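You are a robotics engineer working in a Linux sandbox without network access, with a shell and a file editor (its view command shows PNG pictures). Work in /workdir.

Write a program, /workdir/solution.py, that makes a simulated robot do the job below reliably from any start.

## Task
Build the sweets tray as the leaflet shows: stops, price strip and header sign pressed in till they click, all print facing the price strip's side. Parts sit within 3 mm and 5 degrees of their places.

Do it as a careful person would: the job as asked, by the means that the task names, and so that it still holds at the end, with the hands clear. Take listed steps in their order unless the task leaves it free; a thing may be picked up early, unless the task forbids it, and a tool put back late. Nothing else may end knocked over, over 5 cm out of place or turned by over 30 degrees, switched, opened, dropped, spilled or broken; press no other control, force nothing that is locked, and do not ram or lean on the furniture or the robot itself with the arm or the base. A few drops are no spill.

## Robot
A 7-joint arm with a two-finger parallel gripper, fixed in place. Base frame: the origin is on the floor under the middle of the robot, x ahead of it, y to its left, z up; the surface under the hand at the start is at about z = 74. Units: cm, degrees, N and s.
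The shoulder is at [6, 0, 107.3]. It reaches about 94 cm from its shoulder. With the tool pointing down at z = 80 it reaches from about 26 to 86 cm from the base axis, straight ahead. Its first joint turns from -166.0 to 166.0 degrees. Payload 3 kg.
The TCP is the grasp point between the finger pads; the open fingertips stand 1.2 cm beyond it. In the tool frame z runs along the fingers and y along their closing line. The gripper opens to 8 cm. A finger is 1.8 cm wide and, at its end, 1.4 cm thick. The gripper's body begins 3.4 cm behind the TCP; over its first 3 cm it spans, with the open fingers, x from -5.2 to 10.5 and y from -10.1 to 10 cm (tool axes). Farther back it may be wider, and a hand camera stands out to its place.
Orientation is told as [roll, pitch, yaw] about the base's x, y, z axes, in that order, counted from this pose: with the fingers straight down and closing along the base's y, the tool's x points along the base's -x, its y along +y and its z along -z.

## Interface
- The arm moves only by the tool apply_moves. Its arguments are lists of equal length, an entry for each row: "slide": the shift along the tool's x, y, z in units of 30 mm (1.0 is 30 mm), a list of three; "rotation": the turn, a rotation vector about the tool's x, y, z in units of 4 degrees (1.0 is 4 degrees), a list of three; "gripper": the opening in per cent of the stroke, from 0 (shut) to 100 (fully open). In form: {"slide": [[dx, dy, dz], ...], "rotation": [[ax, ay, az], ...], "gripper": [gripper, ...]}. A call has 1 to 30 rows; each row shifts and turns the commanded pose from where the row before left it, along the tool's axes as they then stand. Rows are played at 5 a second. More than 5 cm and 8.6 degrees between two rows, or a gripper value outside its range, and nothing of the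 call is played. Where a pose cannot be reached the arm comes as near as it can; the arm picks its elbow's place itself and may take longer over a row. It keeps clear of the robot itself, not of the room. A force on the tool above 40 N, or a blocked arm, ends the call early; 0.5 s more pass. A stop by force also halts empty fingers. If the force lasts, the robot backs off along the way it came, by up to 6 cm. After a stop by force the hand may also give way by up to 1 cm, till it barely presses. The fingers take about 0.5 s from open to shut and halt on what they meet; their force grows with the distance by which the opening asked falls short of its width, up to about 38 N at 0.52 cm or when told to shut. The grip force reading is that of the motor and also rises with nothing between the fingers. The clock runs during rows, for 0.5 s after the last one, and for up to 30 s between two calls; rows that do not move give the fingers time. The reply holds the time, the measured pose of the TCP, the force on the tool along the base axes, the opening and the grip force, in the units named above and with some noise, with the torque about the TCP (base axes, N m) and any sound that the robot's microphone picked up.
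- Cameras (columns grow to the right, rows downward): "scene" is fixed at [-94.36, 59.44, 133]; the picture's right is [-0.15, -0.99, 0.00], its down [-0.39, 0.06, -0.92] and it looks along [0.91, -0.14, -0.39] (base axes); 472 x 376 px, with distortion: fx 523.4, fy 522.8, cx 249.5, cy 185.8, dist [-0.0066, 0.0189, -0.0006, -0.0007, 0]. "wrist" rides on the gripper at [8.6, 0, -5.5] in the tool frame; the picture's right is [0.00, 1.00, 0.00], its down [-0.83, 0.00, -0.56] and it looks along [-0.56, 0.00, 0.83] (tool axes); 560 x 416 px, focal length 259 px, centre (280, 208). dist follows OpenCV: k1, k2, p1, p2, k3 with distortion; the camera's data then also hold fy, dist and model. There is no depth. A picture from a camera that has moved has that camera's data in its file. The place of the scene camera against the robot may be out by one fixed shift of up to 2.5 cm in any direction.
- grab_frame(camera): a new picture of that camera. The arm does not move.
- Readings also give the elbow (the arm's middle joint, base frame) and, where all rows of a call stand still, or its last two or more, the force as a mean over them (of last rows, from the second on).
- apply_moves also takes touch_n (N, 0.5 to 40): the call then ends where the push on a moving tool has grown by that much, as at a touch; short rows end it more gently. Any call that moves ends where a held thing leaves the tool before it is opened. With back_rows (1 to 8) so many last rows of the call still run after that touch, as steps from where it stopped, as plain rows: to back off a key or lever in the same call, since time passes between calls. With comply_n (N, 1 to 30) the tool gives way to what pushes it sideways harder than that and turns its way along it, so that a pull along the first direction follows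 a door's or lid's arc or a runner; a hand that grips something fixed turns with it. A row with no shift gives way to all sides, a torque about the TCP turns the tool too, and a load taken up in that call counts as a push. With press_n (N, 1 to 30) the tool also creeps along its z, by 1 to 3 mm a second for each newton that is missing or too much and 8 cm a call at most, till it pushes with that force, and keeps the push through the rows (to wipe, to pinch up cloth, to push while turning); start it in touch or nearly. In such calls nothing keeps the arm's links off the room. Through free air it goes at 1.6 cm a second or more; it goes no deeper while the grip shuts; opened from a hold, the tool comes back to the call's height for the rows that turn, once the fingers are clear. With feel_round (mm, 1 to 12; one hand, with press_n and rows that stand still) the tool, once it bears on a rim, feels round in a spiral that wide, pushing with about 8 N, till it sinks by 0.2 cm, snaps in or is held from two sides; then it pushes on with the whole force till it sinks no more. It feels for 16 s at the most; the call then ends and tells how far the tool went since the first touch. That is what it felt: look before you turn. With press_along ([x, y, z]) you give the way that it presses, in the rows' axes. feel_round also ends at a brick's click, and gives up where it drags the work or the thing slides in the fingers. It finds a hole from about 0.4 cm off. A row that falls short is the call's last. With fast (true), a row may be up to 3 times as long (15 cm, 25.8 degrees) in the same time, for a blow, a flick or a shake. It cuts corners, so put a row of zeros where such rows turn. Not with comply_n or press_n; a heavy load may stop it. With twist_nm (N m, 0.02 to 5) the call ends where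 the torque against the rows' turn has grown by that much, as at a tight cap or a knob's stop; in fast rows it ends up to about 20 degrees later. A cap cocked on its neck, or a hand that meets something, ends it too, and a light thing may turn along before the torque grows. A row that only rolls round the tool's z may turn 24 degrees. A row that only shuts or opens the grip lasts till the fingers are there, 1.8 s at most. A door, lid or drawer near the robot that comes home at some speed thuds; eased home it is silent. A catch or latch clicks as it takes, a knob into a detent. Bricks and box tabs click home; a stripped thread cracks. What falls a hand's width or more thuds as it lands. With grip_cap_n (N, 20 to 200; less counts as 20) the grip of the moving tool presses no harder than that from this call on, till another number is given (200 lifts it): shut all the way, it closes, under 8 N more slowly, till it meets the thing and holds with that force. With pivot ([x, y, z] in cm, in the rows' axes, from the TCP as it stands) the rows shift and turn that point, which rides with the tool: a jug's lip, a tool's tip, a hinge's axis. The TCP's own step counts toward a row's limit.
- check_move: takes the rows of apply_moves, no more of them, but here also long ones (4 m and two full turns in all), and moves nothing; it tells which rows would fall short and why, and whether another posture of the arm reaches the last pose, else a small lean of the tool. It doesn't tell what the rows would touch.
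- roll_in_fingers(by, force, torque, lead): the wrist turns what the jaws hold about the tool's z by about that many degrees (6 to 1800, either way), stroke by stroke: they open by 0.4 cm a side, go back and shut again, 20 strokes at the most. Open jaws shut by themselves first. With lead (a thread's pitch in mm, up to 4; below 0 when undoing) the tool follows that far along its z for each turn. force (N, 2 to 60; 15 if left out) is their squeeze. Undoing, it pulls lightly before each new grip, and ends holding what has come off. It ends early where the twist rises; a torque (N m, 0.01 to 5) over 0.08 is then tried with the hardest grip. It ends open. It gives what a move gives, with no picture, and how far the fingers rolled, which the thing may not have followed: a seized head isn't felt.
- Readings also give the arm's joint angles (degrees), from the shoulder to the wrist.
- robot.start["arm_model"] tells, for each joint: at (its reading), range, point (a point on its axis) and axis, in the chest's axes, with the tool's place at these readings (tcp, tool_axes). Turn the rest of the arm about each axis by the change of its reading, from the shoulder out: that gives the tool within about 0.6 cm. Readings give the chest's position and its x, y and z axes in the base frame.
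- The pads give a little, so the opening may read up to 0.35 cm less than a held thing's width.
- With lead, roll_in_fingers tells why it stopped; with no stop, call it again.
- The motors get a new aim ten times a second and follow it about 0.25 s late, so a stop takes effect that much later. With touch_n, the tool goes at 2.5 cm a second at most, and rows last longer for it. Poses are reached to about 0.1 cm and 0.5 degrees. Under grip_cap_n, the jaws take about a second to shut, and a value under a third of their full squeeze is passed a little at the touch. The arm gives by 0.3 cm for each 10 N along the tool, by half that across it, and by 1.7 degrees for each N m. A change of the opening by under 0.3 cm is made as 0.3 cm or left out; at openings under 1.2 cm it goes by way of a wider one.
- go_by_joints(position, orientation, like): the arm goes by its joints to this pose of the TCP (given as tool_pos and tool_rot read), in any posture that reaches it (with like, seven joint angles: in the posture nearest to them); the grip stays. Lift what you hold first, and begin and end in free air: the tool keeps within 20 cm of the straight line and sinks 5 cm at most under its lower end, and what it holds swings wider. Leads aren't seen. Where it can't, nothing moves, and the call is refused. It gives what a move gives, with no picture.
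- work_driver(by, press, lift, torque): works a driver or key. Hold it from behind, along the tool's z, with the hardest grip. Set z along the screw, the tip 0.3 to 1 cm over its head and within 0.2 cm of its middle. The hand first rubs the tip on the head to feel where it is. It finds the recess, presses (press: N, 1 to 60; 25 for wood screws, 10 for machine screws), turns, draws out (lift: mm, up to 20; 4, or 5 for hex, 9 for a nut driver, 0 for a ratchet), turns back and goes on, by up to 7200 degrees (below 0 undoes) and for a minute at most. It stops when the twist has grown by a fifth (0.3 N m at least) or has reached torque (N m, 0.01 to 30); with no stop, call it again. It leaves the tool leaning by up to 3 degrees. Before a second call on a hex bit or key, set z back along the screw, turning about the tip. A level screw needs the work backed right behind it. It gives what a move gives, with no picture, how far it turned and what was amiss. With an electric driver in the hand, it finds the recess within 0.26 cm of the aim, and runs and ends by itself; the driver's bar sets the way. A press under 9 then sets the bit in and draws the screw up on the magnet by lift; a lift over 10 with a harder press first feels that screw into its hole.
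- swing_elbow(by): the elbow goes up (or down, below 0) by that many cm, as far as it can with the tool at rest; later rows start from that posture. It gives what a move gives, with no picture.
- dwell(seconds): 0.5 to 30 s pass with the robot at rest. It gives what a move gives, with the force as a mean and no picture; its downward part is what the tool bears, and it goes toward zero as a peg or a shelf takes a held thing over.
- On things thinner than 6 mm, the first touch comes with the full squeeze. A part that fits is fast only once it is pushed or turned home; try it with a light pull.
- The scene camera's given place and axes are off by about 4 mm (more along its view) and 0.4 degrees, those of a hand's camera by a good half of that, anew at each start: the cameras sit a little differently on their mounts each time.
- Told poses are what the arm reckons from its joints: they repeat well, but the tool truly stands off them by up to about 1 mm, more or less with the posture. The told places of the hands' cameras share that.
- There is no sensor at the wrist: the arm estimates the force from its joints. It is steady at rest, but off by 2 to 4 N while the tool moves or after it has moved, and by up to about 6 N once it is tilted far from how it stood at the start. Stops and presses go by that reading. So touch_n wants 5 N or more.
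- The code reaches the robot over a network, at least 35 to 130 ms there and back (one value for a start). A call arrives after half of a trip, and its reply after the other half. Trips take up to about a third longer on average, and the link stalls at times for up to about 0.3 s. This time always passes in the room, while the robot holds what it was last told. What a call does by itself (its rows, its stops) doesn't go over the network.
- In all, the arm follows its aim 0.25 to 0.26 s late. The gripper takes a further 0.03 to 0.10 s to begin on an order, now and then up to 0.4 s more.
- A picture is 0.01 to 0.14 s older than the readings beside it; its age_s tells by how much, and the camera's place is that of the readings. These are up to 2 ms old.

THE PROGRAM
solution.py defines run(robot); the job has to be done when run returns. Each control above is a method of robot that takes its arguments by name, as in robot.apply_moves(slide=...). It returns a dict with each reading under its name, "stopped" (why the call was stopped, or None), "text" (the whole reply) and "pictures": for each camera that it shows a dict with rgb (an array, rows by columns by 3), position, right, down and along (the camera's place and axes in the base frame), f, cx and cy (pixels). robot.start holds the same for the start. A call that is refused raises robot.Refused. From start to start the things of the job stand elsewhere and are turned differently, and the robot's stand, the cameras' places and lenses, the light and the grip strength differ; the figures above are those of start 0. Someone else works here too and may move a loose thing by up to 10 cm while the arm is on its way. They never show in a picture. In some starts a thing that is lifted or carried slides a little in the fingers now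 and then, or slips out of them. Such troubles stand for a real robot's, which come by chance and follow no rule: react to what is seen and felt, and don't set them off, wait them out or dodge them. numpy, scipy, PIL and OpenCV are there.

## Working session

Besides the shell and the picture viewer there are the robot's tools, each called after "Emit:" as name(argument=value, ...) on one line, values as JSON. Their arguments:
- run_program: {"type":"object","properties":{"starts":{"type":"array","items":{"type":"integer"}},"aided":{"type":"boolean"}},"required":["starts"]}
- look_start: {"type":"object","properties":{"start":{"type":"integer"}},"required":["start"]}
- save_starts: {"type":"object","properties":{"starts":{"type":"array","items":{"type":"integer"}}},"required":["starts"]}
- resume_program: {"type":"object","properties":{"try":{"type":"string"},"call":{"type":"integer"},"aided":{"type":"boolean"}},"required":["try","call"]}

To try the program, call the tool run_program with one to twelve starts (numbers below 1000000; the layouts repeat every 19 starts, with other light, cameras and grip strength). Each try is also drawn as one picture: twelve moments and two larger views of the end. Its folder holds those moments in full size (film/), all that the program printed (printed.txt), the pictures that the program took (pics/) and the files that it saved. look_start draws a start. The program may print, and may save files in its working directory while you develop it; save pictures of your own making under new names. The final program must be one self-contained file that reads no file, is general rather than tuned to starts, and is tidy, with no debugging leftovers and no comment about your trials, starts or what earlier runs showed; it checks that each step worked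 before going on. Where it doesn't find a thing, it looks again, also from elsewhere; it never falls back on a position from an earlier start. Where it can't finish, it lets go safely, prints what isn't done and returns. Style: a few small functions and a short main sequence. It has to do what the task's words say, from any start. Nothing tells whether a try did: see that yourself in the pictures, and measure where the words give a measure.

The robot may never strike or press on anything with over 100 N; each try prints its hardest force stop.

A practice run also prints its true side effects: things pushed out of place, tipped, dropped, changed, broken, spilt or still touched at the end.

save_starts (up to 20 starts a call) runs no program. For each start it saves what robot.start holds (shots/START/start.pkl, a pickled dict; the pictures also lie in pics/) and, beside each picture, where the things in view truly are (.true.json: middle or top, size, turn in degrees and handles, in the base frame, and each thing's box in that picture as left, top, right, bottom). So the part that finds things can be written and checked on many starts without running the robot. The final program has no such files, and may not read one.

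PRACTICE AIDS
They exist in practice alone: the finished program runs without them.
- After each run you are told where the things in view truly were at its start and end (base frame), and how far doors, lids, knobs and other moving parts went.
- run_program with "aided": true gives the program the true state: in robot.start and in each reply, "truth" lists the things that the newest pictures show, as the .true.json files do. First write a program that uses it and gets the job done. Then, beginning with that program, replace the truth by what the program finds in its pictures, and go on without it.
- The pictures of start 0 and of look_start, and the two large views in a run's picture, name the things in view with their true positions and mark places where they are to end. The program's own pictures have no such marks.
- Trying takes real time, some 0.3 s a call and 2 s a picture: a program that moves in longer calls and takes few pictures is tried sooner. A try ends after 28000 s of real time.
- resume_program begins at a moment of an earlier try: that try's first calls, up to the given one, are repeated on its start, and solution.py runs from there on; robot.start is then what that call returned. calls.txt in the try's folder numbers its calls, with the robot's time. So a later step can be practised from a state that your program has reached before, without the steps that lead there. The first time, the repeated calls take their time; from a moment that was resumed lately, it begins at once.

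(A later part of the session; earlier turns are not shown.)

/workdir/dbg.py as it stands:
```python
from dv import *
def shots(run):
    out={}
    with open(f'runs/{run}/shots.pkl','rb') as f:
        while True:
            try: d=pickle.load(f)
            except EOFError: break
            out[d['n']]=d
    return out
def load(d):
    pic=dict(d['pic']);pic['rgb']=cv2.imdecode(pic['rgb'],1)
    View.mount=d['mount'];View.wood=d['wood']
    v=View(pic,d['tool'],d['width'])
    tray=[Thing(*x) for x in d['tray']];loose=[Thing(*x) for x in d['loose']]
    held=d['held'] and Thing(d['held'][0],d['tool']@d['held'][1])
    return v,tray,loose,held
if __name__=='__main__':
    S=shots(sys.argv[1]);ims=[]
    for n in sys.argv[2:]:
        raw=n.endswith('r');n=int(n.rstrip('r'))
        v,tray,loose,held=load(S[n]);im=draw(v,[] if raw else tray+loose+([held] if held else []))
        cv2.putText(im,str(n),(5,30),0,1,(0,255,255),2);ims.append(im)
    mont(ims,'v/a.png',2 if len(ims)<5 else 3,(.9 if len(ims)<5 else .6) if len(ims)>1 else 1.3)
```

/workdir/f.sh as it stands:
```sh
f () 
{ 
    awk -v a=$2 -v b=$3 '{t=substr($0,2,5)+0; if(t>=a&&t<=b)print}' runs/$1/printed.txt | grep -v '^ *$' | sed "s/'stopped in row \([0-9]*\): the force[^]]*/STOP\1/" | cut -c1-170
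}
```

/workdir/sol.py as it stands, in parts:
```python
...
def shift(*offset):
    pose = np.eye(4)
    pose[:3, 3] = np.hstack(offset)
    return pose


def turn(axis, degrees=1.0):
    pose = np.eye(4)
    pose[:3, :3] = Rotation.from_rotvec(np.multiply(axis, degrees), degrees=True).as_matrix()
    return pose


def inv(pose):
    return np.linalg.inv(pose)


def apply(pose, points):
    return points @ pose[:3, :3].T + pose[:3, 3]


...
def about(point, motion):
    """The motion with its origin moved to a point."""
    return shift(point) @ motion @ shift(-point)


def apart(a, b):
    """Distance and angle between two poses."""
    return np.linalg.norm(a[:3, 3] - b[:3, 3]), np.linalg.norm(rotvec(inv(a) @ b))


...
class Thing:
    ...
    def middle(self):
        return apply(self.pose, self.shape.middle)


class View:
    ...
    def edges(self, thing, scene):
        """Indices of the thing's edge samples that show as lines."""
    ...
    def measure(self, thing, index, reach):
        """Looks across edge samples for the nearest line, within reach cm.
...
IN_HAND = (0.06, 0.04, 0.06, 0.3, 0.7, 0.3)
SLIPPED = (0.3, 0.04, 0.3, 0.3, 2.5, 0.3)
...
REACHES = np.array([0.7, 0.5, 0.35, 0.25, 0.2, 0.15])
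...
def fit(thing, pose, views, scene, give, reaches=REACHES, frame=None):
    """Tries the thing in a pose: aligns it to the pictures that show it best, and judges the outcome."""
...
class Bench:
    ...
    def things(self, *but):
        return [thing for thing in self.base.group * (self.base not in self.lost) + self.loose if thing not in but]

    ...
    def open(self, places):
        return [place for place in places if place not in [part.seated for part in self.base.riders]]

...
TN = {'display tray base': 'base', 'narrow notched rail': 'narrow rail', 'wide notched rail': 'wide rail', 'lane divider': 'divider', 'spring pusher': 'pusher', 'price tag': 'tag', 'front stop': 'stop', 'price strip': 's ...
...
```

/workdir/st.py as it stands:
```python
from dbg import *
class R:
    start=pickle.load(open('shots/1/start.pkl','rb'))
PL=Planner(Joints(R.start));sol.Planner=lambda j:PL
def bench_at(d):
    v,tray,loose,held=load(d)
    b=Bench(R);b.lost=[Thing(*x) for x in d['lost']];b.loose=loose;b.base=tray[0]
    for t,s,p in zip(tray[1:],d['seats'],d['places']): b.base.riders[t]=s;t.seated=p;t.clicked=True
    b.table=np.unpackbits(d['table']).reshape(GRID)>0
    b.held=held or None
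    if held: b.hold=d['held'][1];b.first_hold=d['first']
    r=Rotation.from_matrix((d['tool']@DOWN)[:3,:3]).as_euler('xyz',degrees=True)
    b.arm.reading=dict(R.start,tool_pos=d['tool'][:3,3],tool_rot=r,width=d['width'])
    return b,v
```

View /workdir/v/a.png

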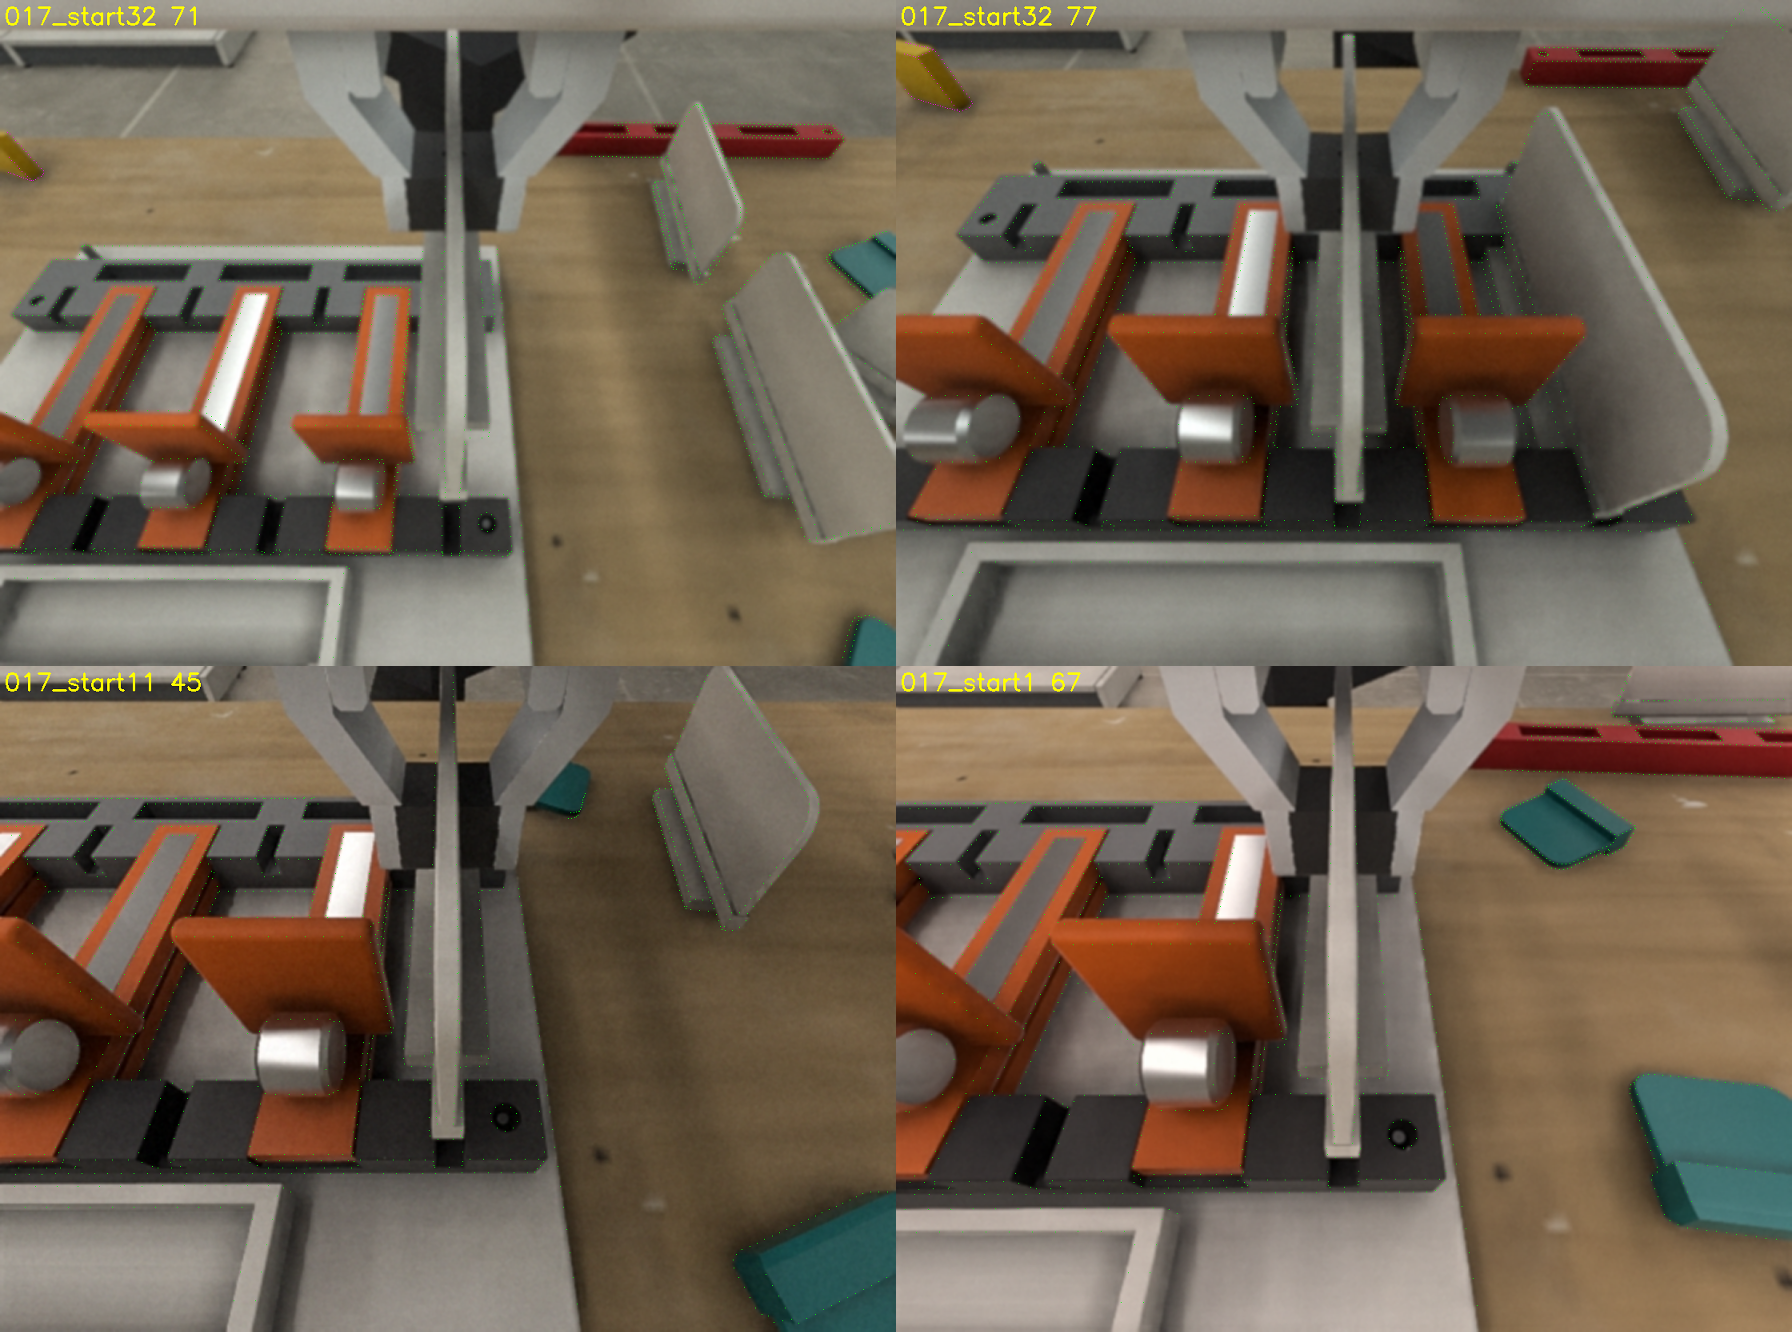

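```bash
cd /workdir && export OMP_NUM_THREADS=1 OPENBLAS_NUM_THREADS=1; cat > t14.py <<'EOF'
from st import *
sol.log=lambda *a:None
out=[]
def more(held,v,scene):
    index=v.edges(held,scene+[held])
    if len(index)<4: return 0,0,0
    _,slope,offset,contrast=v.measure(held,index,.25)
    slack=np.maximum(.8,.08*np.linalg.norm(slope,axis=1))
    c=(contrast/10).clip(0,1)
    return (c*np.exp(-.5*(offset/slack)**2)).mean(),(c*np.exp(-.5*(offset/.9)**2)).mean(),len(index)
for run in sys.argv[2:]:
    S=shots(run)
    for n,d in S.items():
        if not d['held']: continue
        b,v=bench_at(d);held=b.held;tool=d['tool'];scene=b.things()
        if held.kind!='divider' and n%3: continue
        c=[u for u in d['truth'] if TN.get(u['name'])==held.kind and 'centre' in u]
        first=tool@b.first_hold;m=apply(first,held.shape.middle)
        if c:
            u=min(c,key=lambda u:np.linalg.norm(m-u['centre']));err=m-u['centre'];dt=np.degrees(np.arccos(first[2,2].clip(-1,1)))-u['tilt']
        else: err=np.zeros(3);dt=0
        rows=[]
        angles=np.arange(-8,9,2)*20/max(held.shape.radius,4)
        for drop,angle in [(x,None) for x in np.arange(-1.6,1.9,.2).round(1)]+[(x,a) for x in (0,.6,1.2) for a in angles]:
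            start=shift(0,0,-drop)@first
            if angle is not None:
                points=apply(start,held.shape.cloud)
                pinched=points[np.linalg.norm(apply(inv(tool),points)[:,::2],axis=1).argmin()]
                start=about(pinched,turn(tool[:3,1],angle))@start
            o=fit(held,start,[v],scene,IN_HAND if angle is None else SLIPPED,REACHES[2:],tool)
            held.pose=o.pose
            rows.append((drop,np.nan if angle is None else angle,o.paint,o.edges,o.score-o.paint-o.edges,*more(held,v,scene),apart(o.pose,first)[1],m[2]-held.middle[2]))
        out.append((run,n,held.kind,err,dt,np.array(rows)))
pickle.dump(out,open(sys.argv[1],'wb'))
EOF
(python t14.py h1.pkl 017_start{3,6,26,11,32,33} 012_start{0,4} > /dev/null 2>h1.err &); timeout 570 python t14.py h2.pkl 017_start{1,5,10,17,2,8} 012_start{14,15,18}; sleep 15; ls -la h?.pkl; cat h1.err
```

```text
-rw-r--r-- 1 agent agent 558989 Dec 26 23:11 h1.pkl
-rw-r--r-- 1 agent agent 592531 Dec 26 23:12 h2.pkl
```

```bash
cd /workdir && cat > t15.py <<'EOF'
import pickle,numpy as np
np.set_printoptions(precision=2,suppress=True,linewidth=200)
D=pickle.load(open('h1.pkl','rb'))+pickle.load(open('h2.pkl','rb'))
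# cols: drop angle paint edges stands mean1 mean2 n rot dz
M={'old':lambda r:r[:,2]+2*r[:,3]+r[:,4],'mean1':lambda r:r[:,5],'mean2':lambda r:r[:,6],'m2+e/4+s':lambda r:r[:,6]+r[:,3]/4+r[:,4]/2+r[:,2]/2,'m2+e/4':lambda r:r[:,6]+r[:,3]/4,'m2+p+s':lambda r:r[:,6]+r[:,4]/2+r[:,2]/2}
for kinds in (['divider'],['stop'],['tag'],['pusher'],['header','strip','wide rail','narrow rail']):
  E=[d for d in D if d[2] in kinds and np.abs(d[3]).max()<.22 and abs(d[4])<1.5]
  print(kinds,len(E))
  for name,f in M.items():
    fa=[];fs=[];det={.4:[],.8:[],1.2:[]}
    for run,n,k,err,dt,r in E:
        s=f(r);sl=np.isnan(r[:,1]);null=s[sl&(r[:,0]==0)][0]
        fa.append((s[sl&(r[:,9]>.3)]-null).max());fs.append((s[~sl&(r[:,8]>2)]-null).max(initial=-1))
        for x in det: det[x].append(null-s[sl&(r[:,0]==-x)][0])
    print(f'  {name:9}','false slide',np.percentile(fa,[50,90,100]),'swing',np.percentile(fs,[50,90,100]),*[f'det{x} {np.percentile(v,[0,10,50])}' for x,v in det.items()])
print([(d[0],d[1],d[2],d[3].round(1),round(d[4])) for d in D if not(np.abs(d[3]).max()<.3 and abs(d[4])<1.5)])
EOF
python t15.py
```

```text
['divider'] 131
  old       false slide [-0.48 -0.08  0.81] swing [-0.01  0.29  1.2 ] det0.4 [-1.11 -0.23  0.07] det0.8 [-0.62  0.03  0.6 ] det1.2 [-0.39  0.31  0.9 ]
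  mean1     false slide [-0.07 -0.04 -0.01] swing [-0.01  0.01  0.07] det0.4 [-0.07 -0.01  0.02] det0.8 [-0.01  0.04  0.08] det1.2 [0.   0.07 0.16]
  mean2     false slide [-0.15 -0.1  -0.03] swing [-0.03  0.01  0.08] det0.4 [-0.08 -0.02  0.05] det0.8 [0.01 0.15 0.25] det1.2 [0.08 0.27 0.4 ]
  m2+e/4+s  false slide [-0.25 -0.11 -0.04] swing [-0.03  0.08  0.28] det0.4 [-0.3  -0.04  0.07] det0.8 [-0.1   0.15  0.34] det1.2 [-0.04  0.28  0.55]
  m2+e/4    false slide [-0.21 -0.13 -0.04] swing [-0.04  0.02  0.22] det0.4 [-0.21 -0.03  0.06] det0.8 [0.05 0.16 0.31] det1.2 [0.11 0.31 0.5 ]
  m2+p+s    false slide [-0.18 -0.08  0.01] swing [-0.03  0.13  0.23] det0.4 [-0.24 -0.03  0.07] det0.8 [-0.15  0.1   0.29] det1.2 [-0.11  0.2   0.45]
['stop'] 49
  old       false slide [-0.85 -0.53 -0.41] swing [-0.25 -0.09  0.19] det0.4 [-0.09  0.11  0.39] det0.8 [0.85 1.11 1.39] det1.2 [0.6  0.75 1.04]
  mean1     false slide [-0.16 -0.09 -0.06] swing [-0.04 -0.01  0.02] det0.4 [0.01 0.01 0.04] det0.8 [0.07 0.13 0.19] det1.2 [0.07 0.13 0.21]
  mean2     false slide [-0.21 -0.11 -0.07] swing [-0.06 -0.03  0.12] det0.4 [0.01 0.04 0.11] det0.8 [0.11 0.18 0.25] det1.2 [0.06 0.18 0.33]
  m2+e/4+s  false slide [-0.38 -0.26 -0.14] swing [-0.12 -0.06  0.02] det0.4 [0.01 0.07 0.17] det0.8 [0.26 0.43 0.54] det1.2 [0.26 0.42 0.57]
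  m2+e/4    false slide [-0.34 -0.25 -0.14] swing [-0.11 -0.05  0.13] det0.4 [0.02 0.05 0.16] det0.8 [0.22 0.32 0.39] det1.2 [0.11 0.24 0.39]
  m2+p+s    false slide [-0.23 -0.13 -0.07] swing [-0.08 -0.04  0.01] det0.4 [0.   0.06 0.12] det0.8 [0.14 0.26 0.4 ] det1.2 [0.21 0.36 0.5 ]
['tag'] 34
  old       false slide [-0.93 -0.69 -0.59] swing [-0.29 -0.02  0.28] det0.4 [0.03 0.2  1.18] det0.8 [0.78 0.89 1.12] det1.2 [0.67 1.09 1.34]
  mean1     false slide [-0.13 -0.07  0.01] swing [-0.05  0.    0.04] det0.4 [0.01 0.06 0.28] det0.8 [0.04 0.11 0.19] det1.2 [0.1  0.19 0.3 ]
  mean2     false slide [-0.18 -0.07  0.05] swing [-0.11  0.01  0.1 ] det0.4 [0.05 0.21 0.33] det0.8 [0.14 0.19 0.32] det1.2 [0.18 0.26 0.4 ]
  m2+e/4+s  false slide [-0.55 -0.4  -0.31] swing [-0.34 -0.09  0.11] det0.4 [0.06 0.25 0.66] det0.8 [0.55 0.6  0.75] det1.2 [0.46 0.68 0.83]
  m2+e/4    false slide [-0.21 -0.09  0.07] swing [-0.12 -0.03  0.11] det0.4 [0.05 0.23 0.41] det0.8 [0.15 0.23 0.36] det1.2 [0.19 0.32 0.48]
  m2+p+s    false slide [-0.5  -0.37 -0.29] swing [-0.31 -0.06  0.1 ] det0.4 [0.06 0.23 0.59] det0.8 [0.5  0.57 0.7 ] det1.2 [0.42 0.61 0.76]
['pusher'] 35
  old       false slide [-1.3  -1.15 -0.82] swing [-0.69 -0.23 -0.09] det0.4 [-0.    0.08  1.2 ] det0.8 [0.62 1.26 1.43] det1.2 [1.34 1.68 1.82]
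  mean1     false slide [-0.29 -0.26 -0.23] swing [-0.21 -0.08 -0.06] det0.4 [0.   0.03 0.26] det0.8 [0.15 0.28 0.32] det1.2 [0.35 0.4  0.46]
  mean2     false slide [-0.36 -0.33 -0.31] swing [-0.28 -0.16 -0.09] det0.4 [0.02 0.05 0.34] det0.8 [0.3  0.36 0.39] det1.2 [0.41 0.48 0.57]
  m2+e/4+s  false slide [-0.81 -0.71 -0.62] swing [-0.45 -0.21 -0.16] det0.4 [0.02 0.07 0.78] det0.8 [0.48 0.8  0.86] det1.2 [0.95 1.04 1.12]
  m2+e/4    false slide [-0.43 -0.4  -0.38] swing [-0.33 -0.2  -0.13] det0.4 [0.02 0.06 0.39] det0.8 [0.35 0.43 0.47] det1.2 [0.49 0.58 0.68]
  m2+p+s    false slide [-0.74 -0.65 -0.52] swing [-0.4  -0.18 -0.13] det0.4 [0.03 0.05 0.73] det0.8 [0.42 0.73 0.79] det1.2 [0.83 0.94 1.  ]
['header', 'strip', 'wide rail', 'narrow rail'] 47
  old       false slide [-1.11 -0.58  0.07] swing [-0.85 -0.51 -0.15] det0.4 [-0.31  0.08  0.97] det0.8 [-0.17  0.36  1.06] det1.2 [-0.06  0.79  1.18]
  mean1     false slide [-0.39 -0.03 -0.01] swing [-0.14 -0.08 -0.04] det0.4 [0.01 0.02 0.18] det0.8 [0.01 0.08 0.24] det1.2 [0.05 0.13 0.39]
  mean2     false slide [-0.53 -0.03  0.  ] swing [-0.23 -0.11 -0.04] det0.4 [0.02 0.09 0.33] det0.8 [0.07 0.19 0.49] det1.2 [0.22 0.26 0.61]
  m2+e/4+s  false slide [-0.83 -0.11 -0.01] swing [-0.38 -0.24 -0.07] det0.4 [-0.01  0.11  0.49] det0.8 [0.07 0.3  0.65] det1.2 [0.24 0.43 0.83]
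  m2+e/4    false slide [-0.66 -0.13 -0.02] swing [-0.34 -0.2  -0.07] det0.4 [-0.03  0.1   0.46] det0.8 [0.04 0.26 0.61] det1.2 [0.2  0.36 0.77]
  m2+p+s    false slide [-0.68 -0.01  0.01] swing [-0.26 -0.14 -0.05] det0.4 [0.04 0.1  0.36] det0.8 [0.09 0.23 0.53] det1.2 [0.26 0.33 0.69]
[('017_start11', 46, 'divider', array([ 0.1,  0.1, -0.3]), -13), ('017_start32', 72, 'divider', array([0. , 0. , 0.2]), -4), ('017_start1', 42, 'wide rail', array([ 0. , -0. ,  0.2]), 2), ('017_start1', 90, 'stop', array([ 0.1,  0. , -0.2]), -6), ('017_start1', 99, 'stop', array([-0. ,  0.1, -0.1]), 3), ('017_start5', 50, 'divider', array([-0.1,  0. ,  0.1]), -2), ('017_start2', 44, 'divider', array([-0. , -0. ,  2.7]), -1), ('017_start2', 45, 'divider', array([0. , 0.1, 0.4]), -3), ('017_start2', 67, 'divider', array([ 0. ,  0.1, -0.1]), 4), ('012_start14', 96, 'stop', array([-0.7,  0.2,  0.1]), 1), ('012_start15', 68, 'divider', array([ 0.1,  0. , -0. ]), -2)]
```

```bash
cd /workdir && . ./f.sh; sed -i "s#^M={.*#M={'mean2':lambda r:r[:,6],'m2+ps/4':lambda r:r[:,6]+(r[:,2]+r[:,4])/4,'m2+sc/6':lambda r:r[:,6]+(r[:,2]+r[:,3]+r[:,4])/6,'m2+sc/10':lambda r:r[:,6]+(r[:,2]+r[:,3]+r[:,4])/10}#" t15.py; python t15.py | head -25; f 017_start2 228 300 | grep -v travel; echo; f 017_start2 625 700 | grep -v travel
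```

```text
['divider'] 131
  mean2     false slide [-0.15 -0.1  -0.03] swing [-0.03  0.01  0.08] det0.4 [-0.08 -0.02  0.05] det0.8 [0.01 0.15 0.25] det1.2 [0.08 0.27 0.4 ]
  m2+ps/4   false slide [-0.18 -0.1  -0.03] swing [-0.03  0.03  0.12] det0.4 [-0.13 -0.02  0.06] det0.8 [-0.04  0.15  0.28] det1.2 [-0.    0.23  0.44]
  m2+sc/6   false slide [-0.22 -0.13 -0.04] swing [-0.04  0.02  0.17] det0.4 [-0.16 -0.02  0.06] det0.8 [0.03 0.17 0.31] det1.2 [0.09 0.3  0.5 ]
  m2+sc/10  false slide [-0.2  -0.12 -0.03] swing [-0.03  0.01  0.13] det0.4 [-0.12 -0.02  0.06] det0.8 [0.03 0.16 0.29] det1.2 [0.1  0.29 0.46]
['stop'] 49
  mean2     false slide [-0.21 -0.11 -0.07] swing [-0.06 -0.03  0.12] det0.4 [0.01 0.04 0.11] det0.8 [0.11 0.18 0.25] det1.2 [0.06 0.18 0.33]
  m2+ps/4   false slide [-0.22 -0.13 -0.07] swing [-0.07 -0.04  0.06] det0.4 [0.01 0.05 0.12] det0.8 [0.16 0.24 0.32] det1.2 [0.13 0.27 0.41]
  m2+sc/6   false slide [-0.31 -0.22 -0.12] swing [-0.1  -0.05  0.09] det0.4 [0.01 0.05 0.14] det0.8 [0.23 0.31 0.4 ] det1.2 [0.14 0.28 0.43]
  m2+sc/10  false slide [-0.27 -0.18 -0.1 ] swing [-0.09 -0.04  0.1 ] det0.4 [0.01 0.05 0.13] det0.8 [0.18 0.26 0.34] det1.2 [0.11 0.24 0.39]
['tag'] 34
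  mean2     false slide [-0.18 -0.07  0.05] swing [-0.11  0.01  0.1 ] det0.4 [0.05 0.21 0.33] det0.8 [0.14 0.19 0.32] det1.2 [0.18 0.26 0.4 ]
  m2+ps/4   false slide [-0.35 -0.26 -0.15] swing [-0.24 -0.06  0.1 ] det0.4 [0.05 0.23 0.45] det0.8 [0.35 0.4  0.51] det1.2 [0.32 0.45 0.57]
  m2+sc/6   false slide [-0.32 -0.2  -0.07] swing [-0.22 -0.09  0.11] det0.4 [0.05 0.24 0.44] det0.8 [0.29 0.36 0.47] det1.2 [0.31 0.41 0.57]
  m2+sc/10  false slide [-0.26 -0.15 -0.02] swing [-0.17 -0.05  0.11] det0.4 [0.05 0.23 0.39] det0.8 [0.23 0.3  0.41] det1.2 [0.26 0.35 0.5 ]
['pusher'] 35
  mean2     false slide [-0.36 -0.33 -0.31] swing [-0.28 -0.16 -0.09] det0.4 [0.02 0.05 0.34] det0.8 [0.3  0.36 0.39] det1.2 [0.41 0.48 0.57]
  m2+ps/4   false slide [-0.55 -0.51 -0.44] swing [-0.34 -0.17 -0.11] det0.4 [0.02 0.05 0.53] det0.8 [0.39 0.55 0.59] det1.2 [0.64 0.71 0.78]
  m2+sc/6   false slide [-0.53 -0.5  -0.46] swing [-0.36 -0.2  -0.13] det0.4 [0.02 0.06 0.5 ] det0.8 [0.42 0.54 0.58] det1.2 [0.62 0.7  0.79]
  m2+sc/10  false slide [-0.47 -0.43 -0.4 ] swing [-0.33 -0.18 -0.11] det0.4 [0.02 0.06 0.44] det0.8 [0.4  0.47 0.5 ] det1.2 [0.54 0.61 0.71]
['header', 'strip', 'wide rail', 'narrow rail'] 47
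  mean2     false slide [-0.53 -0.03  0.  ] swing [-0.23 -0.11 -0.04] det0.4 [0.02 0.09 0.33] det0.8 [0.07 0.19 0.49] det1.2 [0.22 0.26 0.61]
  m2+ps/4   false slide [-0.63 -0.02  0.01] swing [-0.24 -0.12 -0.05] det0.4 [0.03 0.1  0.35] det0.8 [0.08 0.21 0.5 ] det1.2 [0.24 0.3  0.65]
  m2+sc/6   false slide [-0.69 -0.09 -0.02] swing [-0.31 -0.18 -0.07] det0.4 [-0.01  0.1   0.43] det0.8 [0.06 0.25 0.58] det1.2 [0.22 0.36 0.74]
  m2+sc/10  false slide [-0.63 -0.07 -0.02] swing [-0.28 -0.15 -0.06] det0.4 [0.  0.1 0.4] det0.8 [0.06 0.23 0.54] det1.2 [0.22 0.32 0.69]
[  241 p43]   gripped 0.25 0.3 28.5 [0.7, 0.1, 0.7] [-0.08 -0.04  0.03 -0.    0.   -0.14]
[  249 p44]   in hand [-0.02 -0.01  2.31 -0.57  2.83 -0.15] [1.76 0.84 0.21] ('SLID', array([2.65, 0.96, 0.71])) w 0.19 err [0.  0.  0.4] tilt 3/1
[  249 p44]   see divider show 0.62 paint 0.05 edges 0.18 moved 0.22 0.2 False err [-0.9  6.1  0.9] tilt 0/62
[  249 p44] LOST divider
[  254 p45]   in hand [-0.01  0.03  0.04 -0.2  -0.45  0.03] [3.64 0.94 0.91]  w 0.19 err [0.  0.1 0.3] tilt 0/3
[  254 p45]   aimed [-0.06 -0.03 -0.04 -0.26  0.03  0.06]
[  258 p45]   inserted left 0.38 True [-0.04  0.14  0.38  0.24 -0.07  0.07] [0.7, -1.1, 3.1] ["stopped in row 15: the force on the tool changed by as much as was asked; t
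[  261 p46]   check divider [-0.03  0.1   0.01 -0.    0.02  0.11] [2.66 0.79 0.87] [2.65 0.78 0.87]
[  261 p46] LOST divider
[  277 p50]   detect divider 25 [2.75 0.99 0.87]
[  277 p50]   found divider [ 40.2  48.1  76.2 -44.1  -0.9  -0.    0.5] None err [-0.1  0.   0. ] tilt 63/62
[  299 p54]   detect divider 19 [2.17 0.91 0.76]
[  299 p54]   found divider [ 43.5  44.4  78.9 -45.   -0.    0.    1. ] ('divider', -10.5, 0.4, 0) err [-0.1 -0.1  0. ] tilt 0/0
[  299 p54] MOVE divider [ 24.1  51.4  77.1 117.9   0.   -0.    1. ] cost 3.6 grip [0.  0.  5.3] 0.3 lean 0 skew (0, 0) ('divider', -3.5, 0.4, 0)

[  631 p96]   gripped 4.9 5.0 28.8 [1.0, -1.7, 0.3] [-0.11 -0.03  0.01  0.22 -0.26  0.33]
[  641 p97]   in hand [-0.33 -0.    0.63 -0.03 28.17  0.02] [1.31 0.31 0.17] ('SLID', array([1.42, 0.65, 0.25])) w 0.0 err [-3.   0.   4.5] tilt 28/97
[  642 p97]   set down True [-1.4, -0.2, 1.1] 2.97
[  646 p97]   found stop [16.  68.5 76.3 90.   0.   0.   1. ] None err [-3.6  0.1  1.8] tilt 0/97
[  646 p98]   see stop show 0.72 paint 0.16 edges 0.28 moved 0.46 0.6 True err [-3.9  0.5  1.8] tilt 0/97
[  646 p98] LOST stop
[  646 p98] TROUBLE the stop is not where it was []
[  667 p102]   detect stop 21 [2.84 0.94 0.89]
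[  667 p102]   found stop [ 19.5  68.5  74.5 -89.8   0.   -1.   -0.1] None err [-0.1  0.1  0. ] tilt 98/97
[  667 p102] LOST stop
[  686 p106]   detect stop 22 [2.88 0.97 0.91]
[  686 p106]   found stop [ 19.6  68.5  74.5 -89.9   0.   -1.   -0.1] None err [0.  0.1 0. ] tilt 98/97
[  686 p106] MOVE stop [ 19.6  68.5  74.5 -89.9   0.   -1.   -0.1] cost 13.7 grip [ 0.   -1.33  3.2 ] 5.0 lean 34 skew (0, 0) ('stage', array([0., 0., 1.]))
```

```bash
cd /workdir && cat >> t15.py <<'EOF'
print()
for k in ('divider','stop','tag','pusher','header','strip','wide rail','narrow rail'):
  E=[d for d in D if d[2]==k and np.abs(d[3]).max()<.22 and abs(d[4])<1.5]
  N=np.array([r[np.isnan(r[:,1])&(r[:,0]==0)][0] for *_,r in E]);B=np.array([r[np.isnan(r[:,1])&(r[:,0]==-1.2)][0] for *_,r in E])
  f=lambda r:r[:,6]+(r[:,2]+r[:,3]+r[:,4])/8
  print(k,len(E),'sharp',np.percentile(N[:,6],[0,10,50]),np.percentile(B[:,6],[50,90,100]),'paint',np.percentile(N[:,2],[0,10,50]),'edges',np.percentile(N[:,3],[0,10,50]),'comb',np.percentile(f(N),[0,10,50]),np.percentile(f(B),[50,90,100]))
EOF
python t15.py | tail -9; python - <<'EOF'
import pickle
d=pickle.load(open('/workdir/shots/1/start.pkl','rb'));print(d.keys())
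EOF
. ./f.sh; f 017_start26 125 210 | grep -v travel; f 017_start26 820 900 | grep -v travel
```

```text
divider 131 sharp [0.5  0.62 0.75] [0.35 0.42 0.55] paint [0.66 0.73 0.8 ] edges [0.37 0.64 0.81] comb [0.76 0.89 1.03] [0.57 0.66 0.8 ]
stop 49 sharp [0.53 0.59 0.67] [0.4  0.44 0.56] paint [0.67 0.83 0.95] edges [0.75 0.86 0.91] comb [0.88 0.94 1.03] [0.65 0.73 0.85]
tag 34 sharp [0.5  0.56 0.67] [0.26 0.35 0.41] paint [0.78 0.8  0.87] edges [0.61 0.65 0.7 ] comb [0.8  0.87 0.99] [0.46 0.56 0.61]
pusher 35 sharp [0.75 0.78 0.82] [0.25 0.34 0.4 ] paint [0.73 0.86 0.93] edges [0.85 0.86 0.89] comb [1.08 1.13 1.17] [0.44 0.53 0.59]
header 17 sharp [0.73 0.79 0.86] [0.53 0.6  0.63] paint [0.82 0.83 0.89] edges [0.66 0.83 0.92] comb [1.07 1.12 1.21] [0.82 0.89 0.92]
strip 15 sharp [0.87 0.91 0.94] [0.27 0.34 0.34] paint [0.88 0.92 0.94] edges [0.96 0.98 0.99] comb [1.24 1.27 1.31] [0.52 0.59 0.6 ]
wide rail 1 sharp [0.8 0.8 0.8] [0.23 0.23 0.23] paint [0.91 0.91 0.91] edges [0.87 0.87 0.87] comb [1.08 1.08 1.08] [0.46 0.46 0.46]
narrow rail 14 sharp [0.81 0.82 0.88] [0.21 0.24 0.28] paint [0.62 0.87 0.94] edges [0.92 0.93 0.95] comb [1.13 1.17 1.2 ] [0.49 0.5  0.54]
dict_keys(['stopped', 'text', 't', 'tool_pos', 'tool_rot', 'contact_force', 'moment', 'width', 'grip_force', 'joint angles', 'elbow', 'chest position', 'chest axes', 'pictures', 'arm_model'])
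[  130 p24]   in hand [-0.12  0.02  0.05 -0.03 -0.22  0.1 ] [3.87 0.95 0.96]  w 1.91 err [ 0.1  0.  -0.1] tilt 0/0
[  132 p25]   in hand [-0.12  0.02  0.03 -0.02 -0.25  0.12] [3.84 0.95 0.95]  w 1.91 err [0.1 0.  0. ] tilt 0/0
[  133 p25]   aimed [ 0.02 -0.02  0.   -0.13 -0.05  0.14]
[  137 p25]   inserted left 0.0 False [ 0.    0.07 -0.02 -0.13 -0.15  0.04] [-2.9, -2.0, 5.1] []
[  141 p26]   check narrow rail [ 0.    0.03  0.01 -0.   -0.01  0.09] [2.86 0.97 0.9 ] [2.84 0.95 0.9 ]
[  141 p26] MOVE pusher [ 71.   14.   76.9 -49.7   0.   -0.    1. ] cost 3.6 grip [0.   3.   5.15] 0.54 lean 0 skew (0, 0) ('pusher', -7.0, 0.4, 0)
[  148 p27]   see pusher show 0.62 paint 0.44 edges 0.18 moved 0.44 2.6 False err [ 5.7 -3.3  0. ] tilt 0/0
[  148 p27] LOST pusher
[  154 p28]   gripped 0.55 0.54 41.8 [-1.8, -0.1, 1.7] [-0.05 -0.01  0.01 -0.1   0.01 -0.22]
[  162 p29]   in hand [-0.01  0.02  0.01 -0.13  0.03  0.05] [3.7  0.92 0.89]  w 0.55 err [ 0.1 -0.1  0. ] tilt 0/0
[  164 p30]   in hand [-0.03  0.03  0.   -0.15 -0.1   0.08] [3.74 0.93 0.91]  w 0.55 err [ 0.1 -0.1  0. ] tilt 0/0
[  164 p30]   aimed [ 0.05  0.05  0.04  0.19 -0.41  0.18]
[  168 p30]   inserted left 0.01 False [ 0.01  0.02  0.    0.09 -0.31  0.18] [-2.2, -0.9, 4.3] []
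[  172 p31]   check pusher [-0.01  0.02  0.01 -0.   -0.    0.3 ] [2.75 0.89 0.86] [2.15 0.73 0.45]
[  189 p35]   detect pusher 18 [2.72 0.89 0.83]
[  189 p35]   found pusher [ 61.6  15.3  76.9 -46.7   0.   -0.    1. ] None err [0.1 0.  0. ] tilt 0/0
[  189 p35] LOST pusher
[  210 p39]   detect pusher 17 [2.73 0.93 0.8 ]
[  210 p39]   found pusher [ 61.6  15.3  76.9 -46.7   0.    0.    1. ] None err [0.1 0.  0. ] tilt 0/0
[  210 p39] MOVE pusher [ 61.6  15.3  76.9 -46.7   0.    0.    1. ] cost 3.6 grip [0.   3.   5.15] 0.54 lean 0 skew (0, 0) ('pusher', 0.0, 0.4, 0)
[  823 p123]   gripped 4.51 4.6 41.8 [-1.0, -0.6, 0.3] [ 0.01 -0.03 -0.02 -0.3   0.2   0.2 ]
[  834 p124]   in hand [ 0.06  0.06  0.07  0.07  0.11 -0.14] [3.87 0.96 0.95]  w 4.51 err [ 0.   0.  -0.1] tilt 0/0
[  837 p125]   in hand [ 0.04  0.03  0.04  0.07 -0.17 -0.09] [3.72 0.94 0.89]  w 4.51 err [ 0.  -0.1  0. ] tilt 0/0
[  839 p125]   aimed [-0.01  0.02 -0.    0.17 -0.24 -0.15]
[  842 p125]   inserted left 0.77 True [-0.   -0.07  0.77 -0.13 -0.34 -0.25] [-4.8, -4.1, 2.3] ['stops so far: 1, the hardest at 40 N', "stopped in row 12: the force on t
[  844 p125]   feel round [-0.3, 0.6, 0.9] ['stops so far: 1, the hardest at 40 N', 'stopped in row 4: it sank and bears again, or is held from two sides; the commanded p
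[  844 p125]   then left -0.02
[  848 p126]   check green tag [ 0.03 -0.07 -0.01 -0.    0.    0.62] [2.88 0.9  0.98] [2.05 0.4  0.64]
[  848 p126] MOVE header [ 83.4  34.1  79.2 -59.3  -0.    0.    1. ] cost 6.7 grip [0.  0.  9.4] 0.42 lean 0 skew (0, -22) ('header', 0, 9.1, 0.15)
[  867 p128]   gripped 0.38 0.42 42.0 [0.2, 0.2, -0.5] [-0.02  0.01 -0.04  0.1  -0.08  0.19]
[  873 p129]   in hand [ 0.04  0.02  0.07 -0.19 -0.07 -0.02] [3.63 0.88 0.88]  w 0.36 
[  876 p129]   set down True [-0.9, -1.4, 1.2] 0.03
[  880 p129]   found header [ 71.5  17.   79.2 -45.    0.    0.    1. ] None 
[  880 p130] LOST header
[  895 p134]   detect header 19 [2.77 0.92 0.85]
[  895 p134]   found header [ 71.4  17.   79.2 -45.4   0.    0.    1. ] None 
[  895 p134] MOVE header [ 71.4  17.   79.2 -45.4   0.    0.    1. ] cost 3.6 grip [0.  0.  9.4] 0.42 lean 0 skew (0, 0) ('header', 0, 9.1, 0.15)
```

```bash
cd /workdir && grep -hE "detect" runs/01[237]_start*/printed.txt | awk '{p=$3; gsub(/[p\]]/,"",p); if (p+0>16) print}' | sed 's/.*detect //' | tr -d '[]' | awk '{print $(NF), $(NF-1), $1, $2}' | sort -n | head -14; echo; grep -hE "detect" runs/01[237]_start*/printed.txt | grep " p12" | grep -vE "leaflet|carton" | sed 's/.*detect //' | tr -d '[]' | awk '{print $(NF), $(NF-1), $1, $2}' | sort -n | head -24;  grep -hE "found" runs/01[237]_start*/printed.txt | grep " p12" | grep -E "err" | sed 's/.*found //' | awk -F'err' '{s=$2; gsub(/[\[\]]/," ",s); split(s,a," "); if (a[1]^2+a[2]^2>0.5) print}'
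```

```text
0.55 0.65 blue tag
0.7 0.87 divider 12
0.7 0.91 header 17
0.71 0.86 pusher 19
0.75 0.86 blue tag
0.76 0.88 stop 13
0.76 0.91 divider 19
0.76 0.97 divider 18
0.77 0.86 blue tag
0.77 0.89 pusher 21
0.77 0.97 divider 19
0.78 0.76 green tag
0.79 0.89 pusher 20
0.79 0.93 stop 22

None 0 blue tag
0.24 0.92 divider 8
0.3 0.69 pusher 6
0.33 0.73 yellow tag
0.36 0.75 yellow tag
0.36 0.81 blue tag
0.38 0.72 blue tag
0.38 0.74 blue tag
0.38 0.76 blue tag
0.4 0.77 green tag
0.43 0.85 divider 6
0.43 0.88 stop 8
0.43 0.94 wide rail
0.44 0.78 yellow tag
0.44 0.84 narrow rail
0.44 0.84 stop 8
0.46 0.84 pusher 3
0.46 0.85 pusher 7
0.46 0.86 pusher 3
0.47 0.7 blue tag
0.47 0.77 yellow tag
0.47 0.78 pusher 2
0.47 0.79 pusher 3
0.47 0.84 pusher 7
stop [19.3 61.  74.5 61.1  0.   1.  -0.1] None err [ 6.4 -7.3  0. ] tilt 98/97
pusher [  76.6   44.7   76.9 -127.2    0.     0.     1. ] None err [-0.8 -0.6  0. ] tilt 0/0
yellow tag [88.7 -7.3 75.8  3.5 -0.   0.   1. ] None err [ 1.  -0.1  0. ] tilt 0/0
divider [37.  76.3 77.1 92.6 -0.  -0.   1. ] None err [0.4 0.8 0. ] tilt 0/0
stop [19.3 61.  74.5 60.5  0.   1.  -0.1] None err [ 6.4 -7.3  0. ] tilt 98/97
divider [ 77.6  56.5  77.1 137.5  -0.    0.    1. ] None err [ 39.8 -19.2   0. ] tilt 0/0
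pusher [ 83.6  26.5  76.9 -46.9   0.    0.    1. ] None err [-5.  -4.1  0. ] tilt 0/0
stop [ 42.8  67.5  74.5 -91.2   0.    1.   -0.1] None err [-0.4 -0.7  0. ] tilt 98/97
pusher [76.2  5.3 76.9 26.9 -0.  -0.   1. ] None err [0.7 0.2 0. ] tilt 0/0
pusher [ 49.8  13.8  76.9 -27.4   0.    0.    1. ] None err [0.7 0.2 0. ] tilt 0/0
stop [28.3 83.9 74.5 69.3 -0.   1.  -0.1] None err [0.2 0.9 0. ] tilt 98/97
divider [  38.4   63.8   77.1 -138.1   -0.    -0.     1. ] None err [0.3 0.7 0. ] tilt 0/0
divider [15.7 79.1 77.1 52.9  0.  -0.   1. ] None err [0.4 0.7 0. ] tilt 0/0
```

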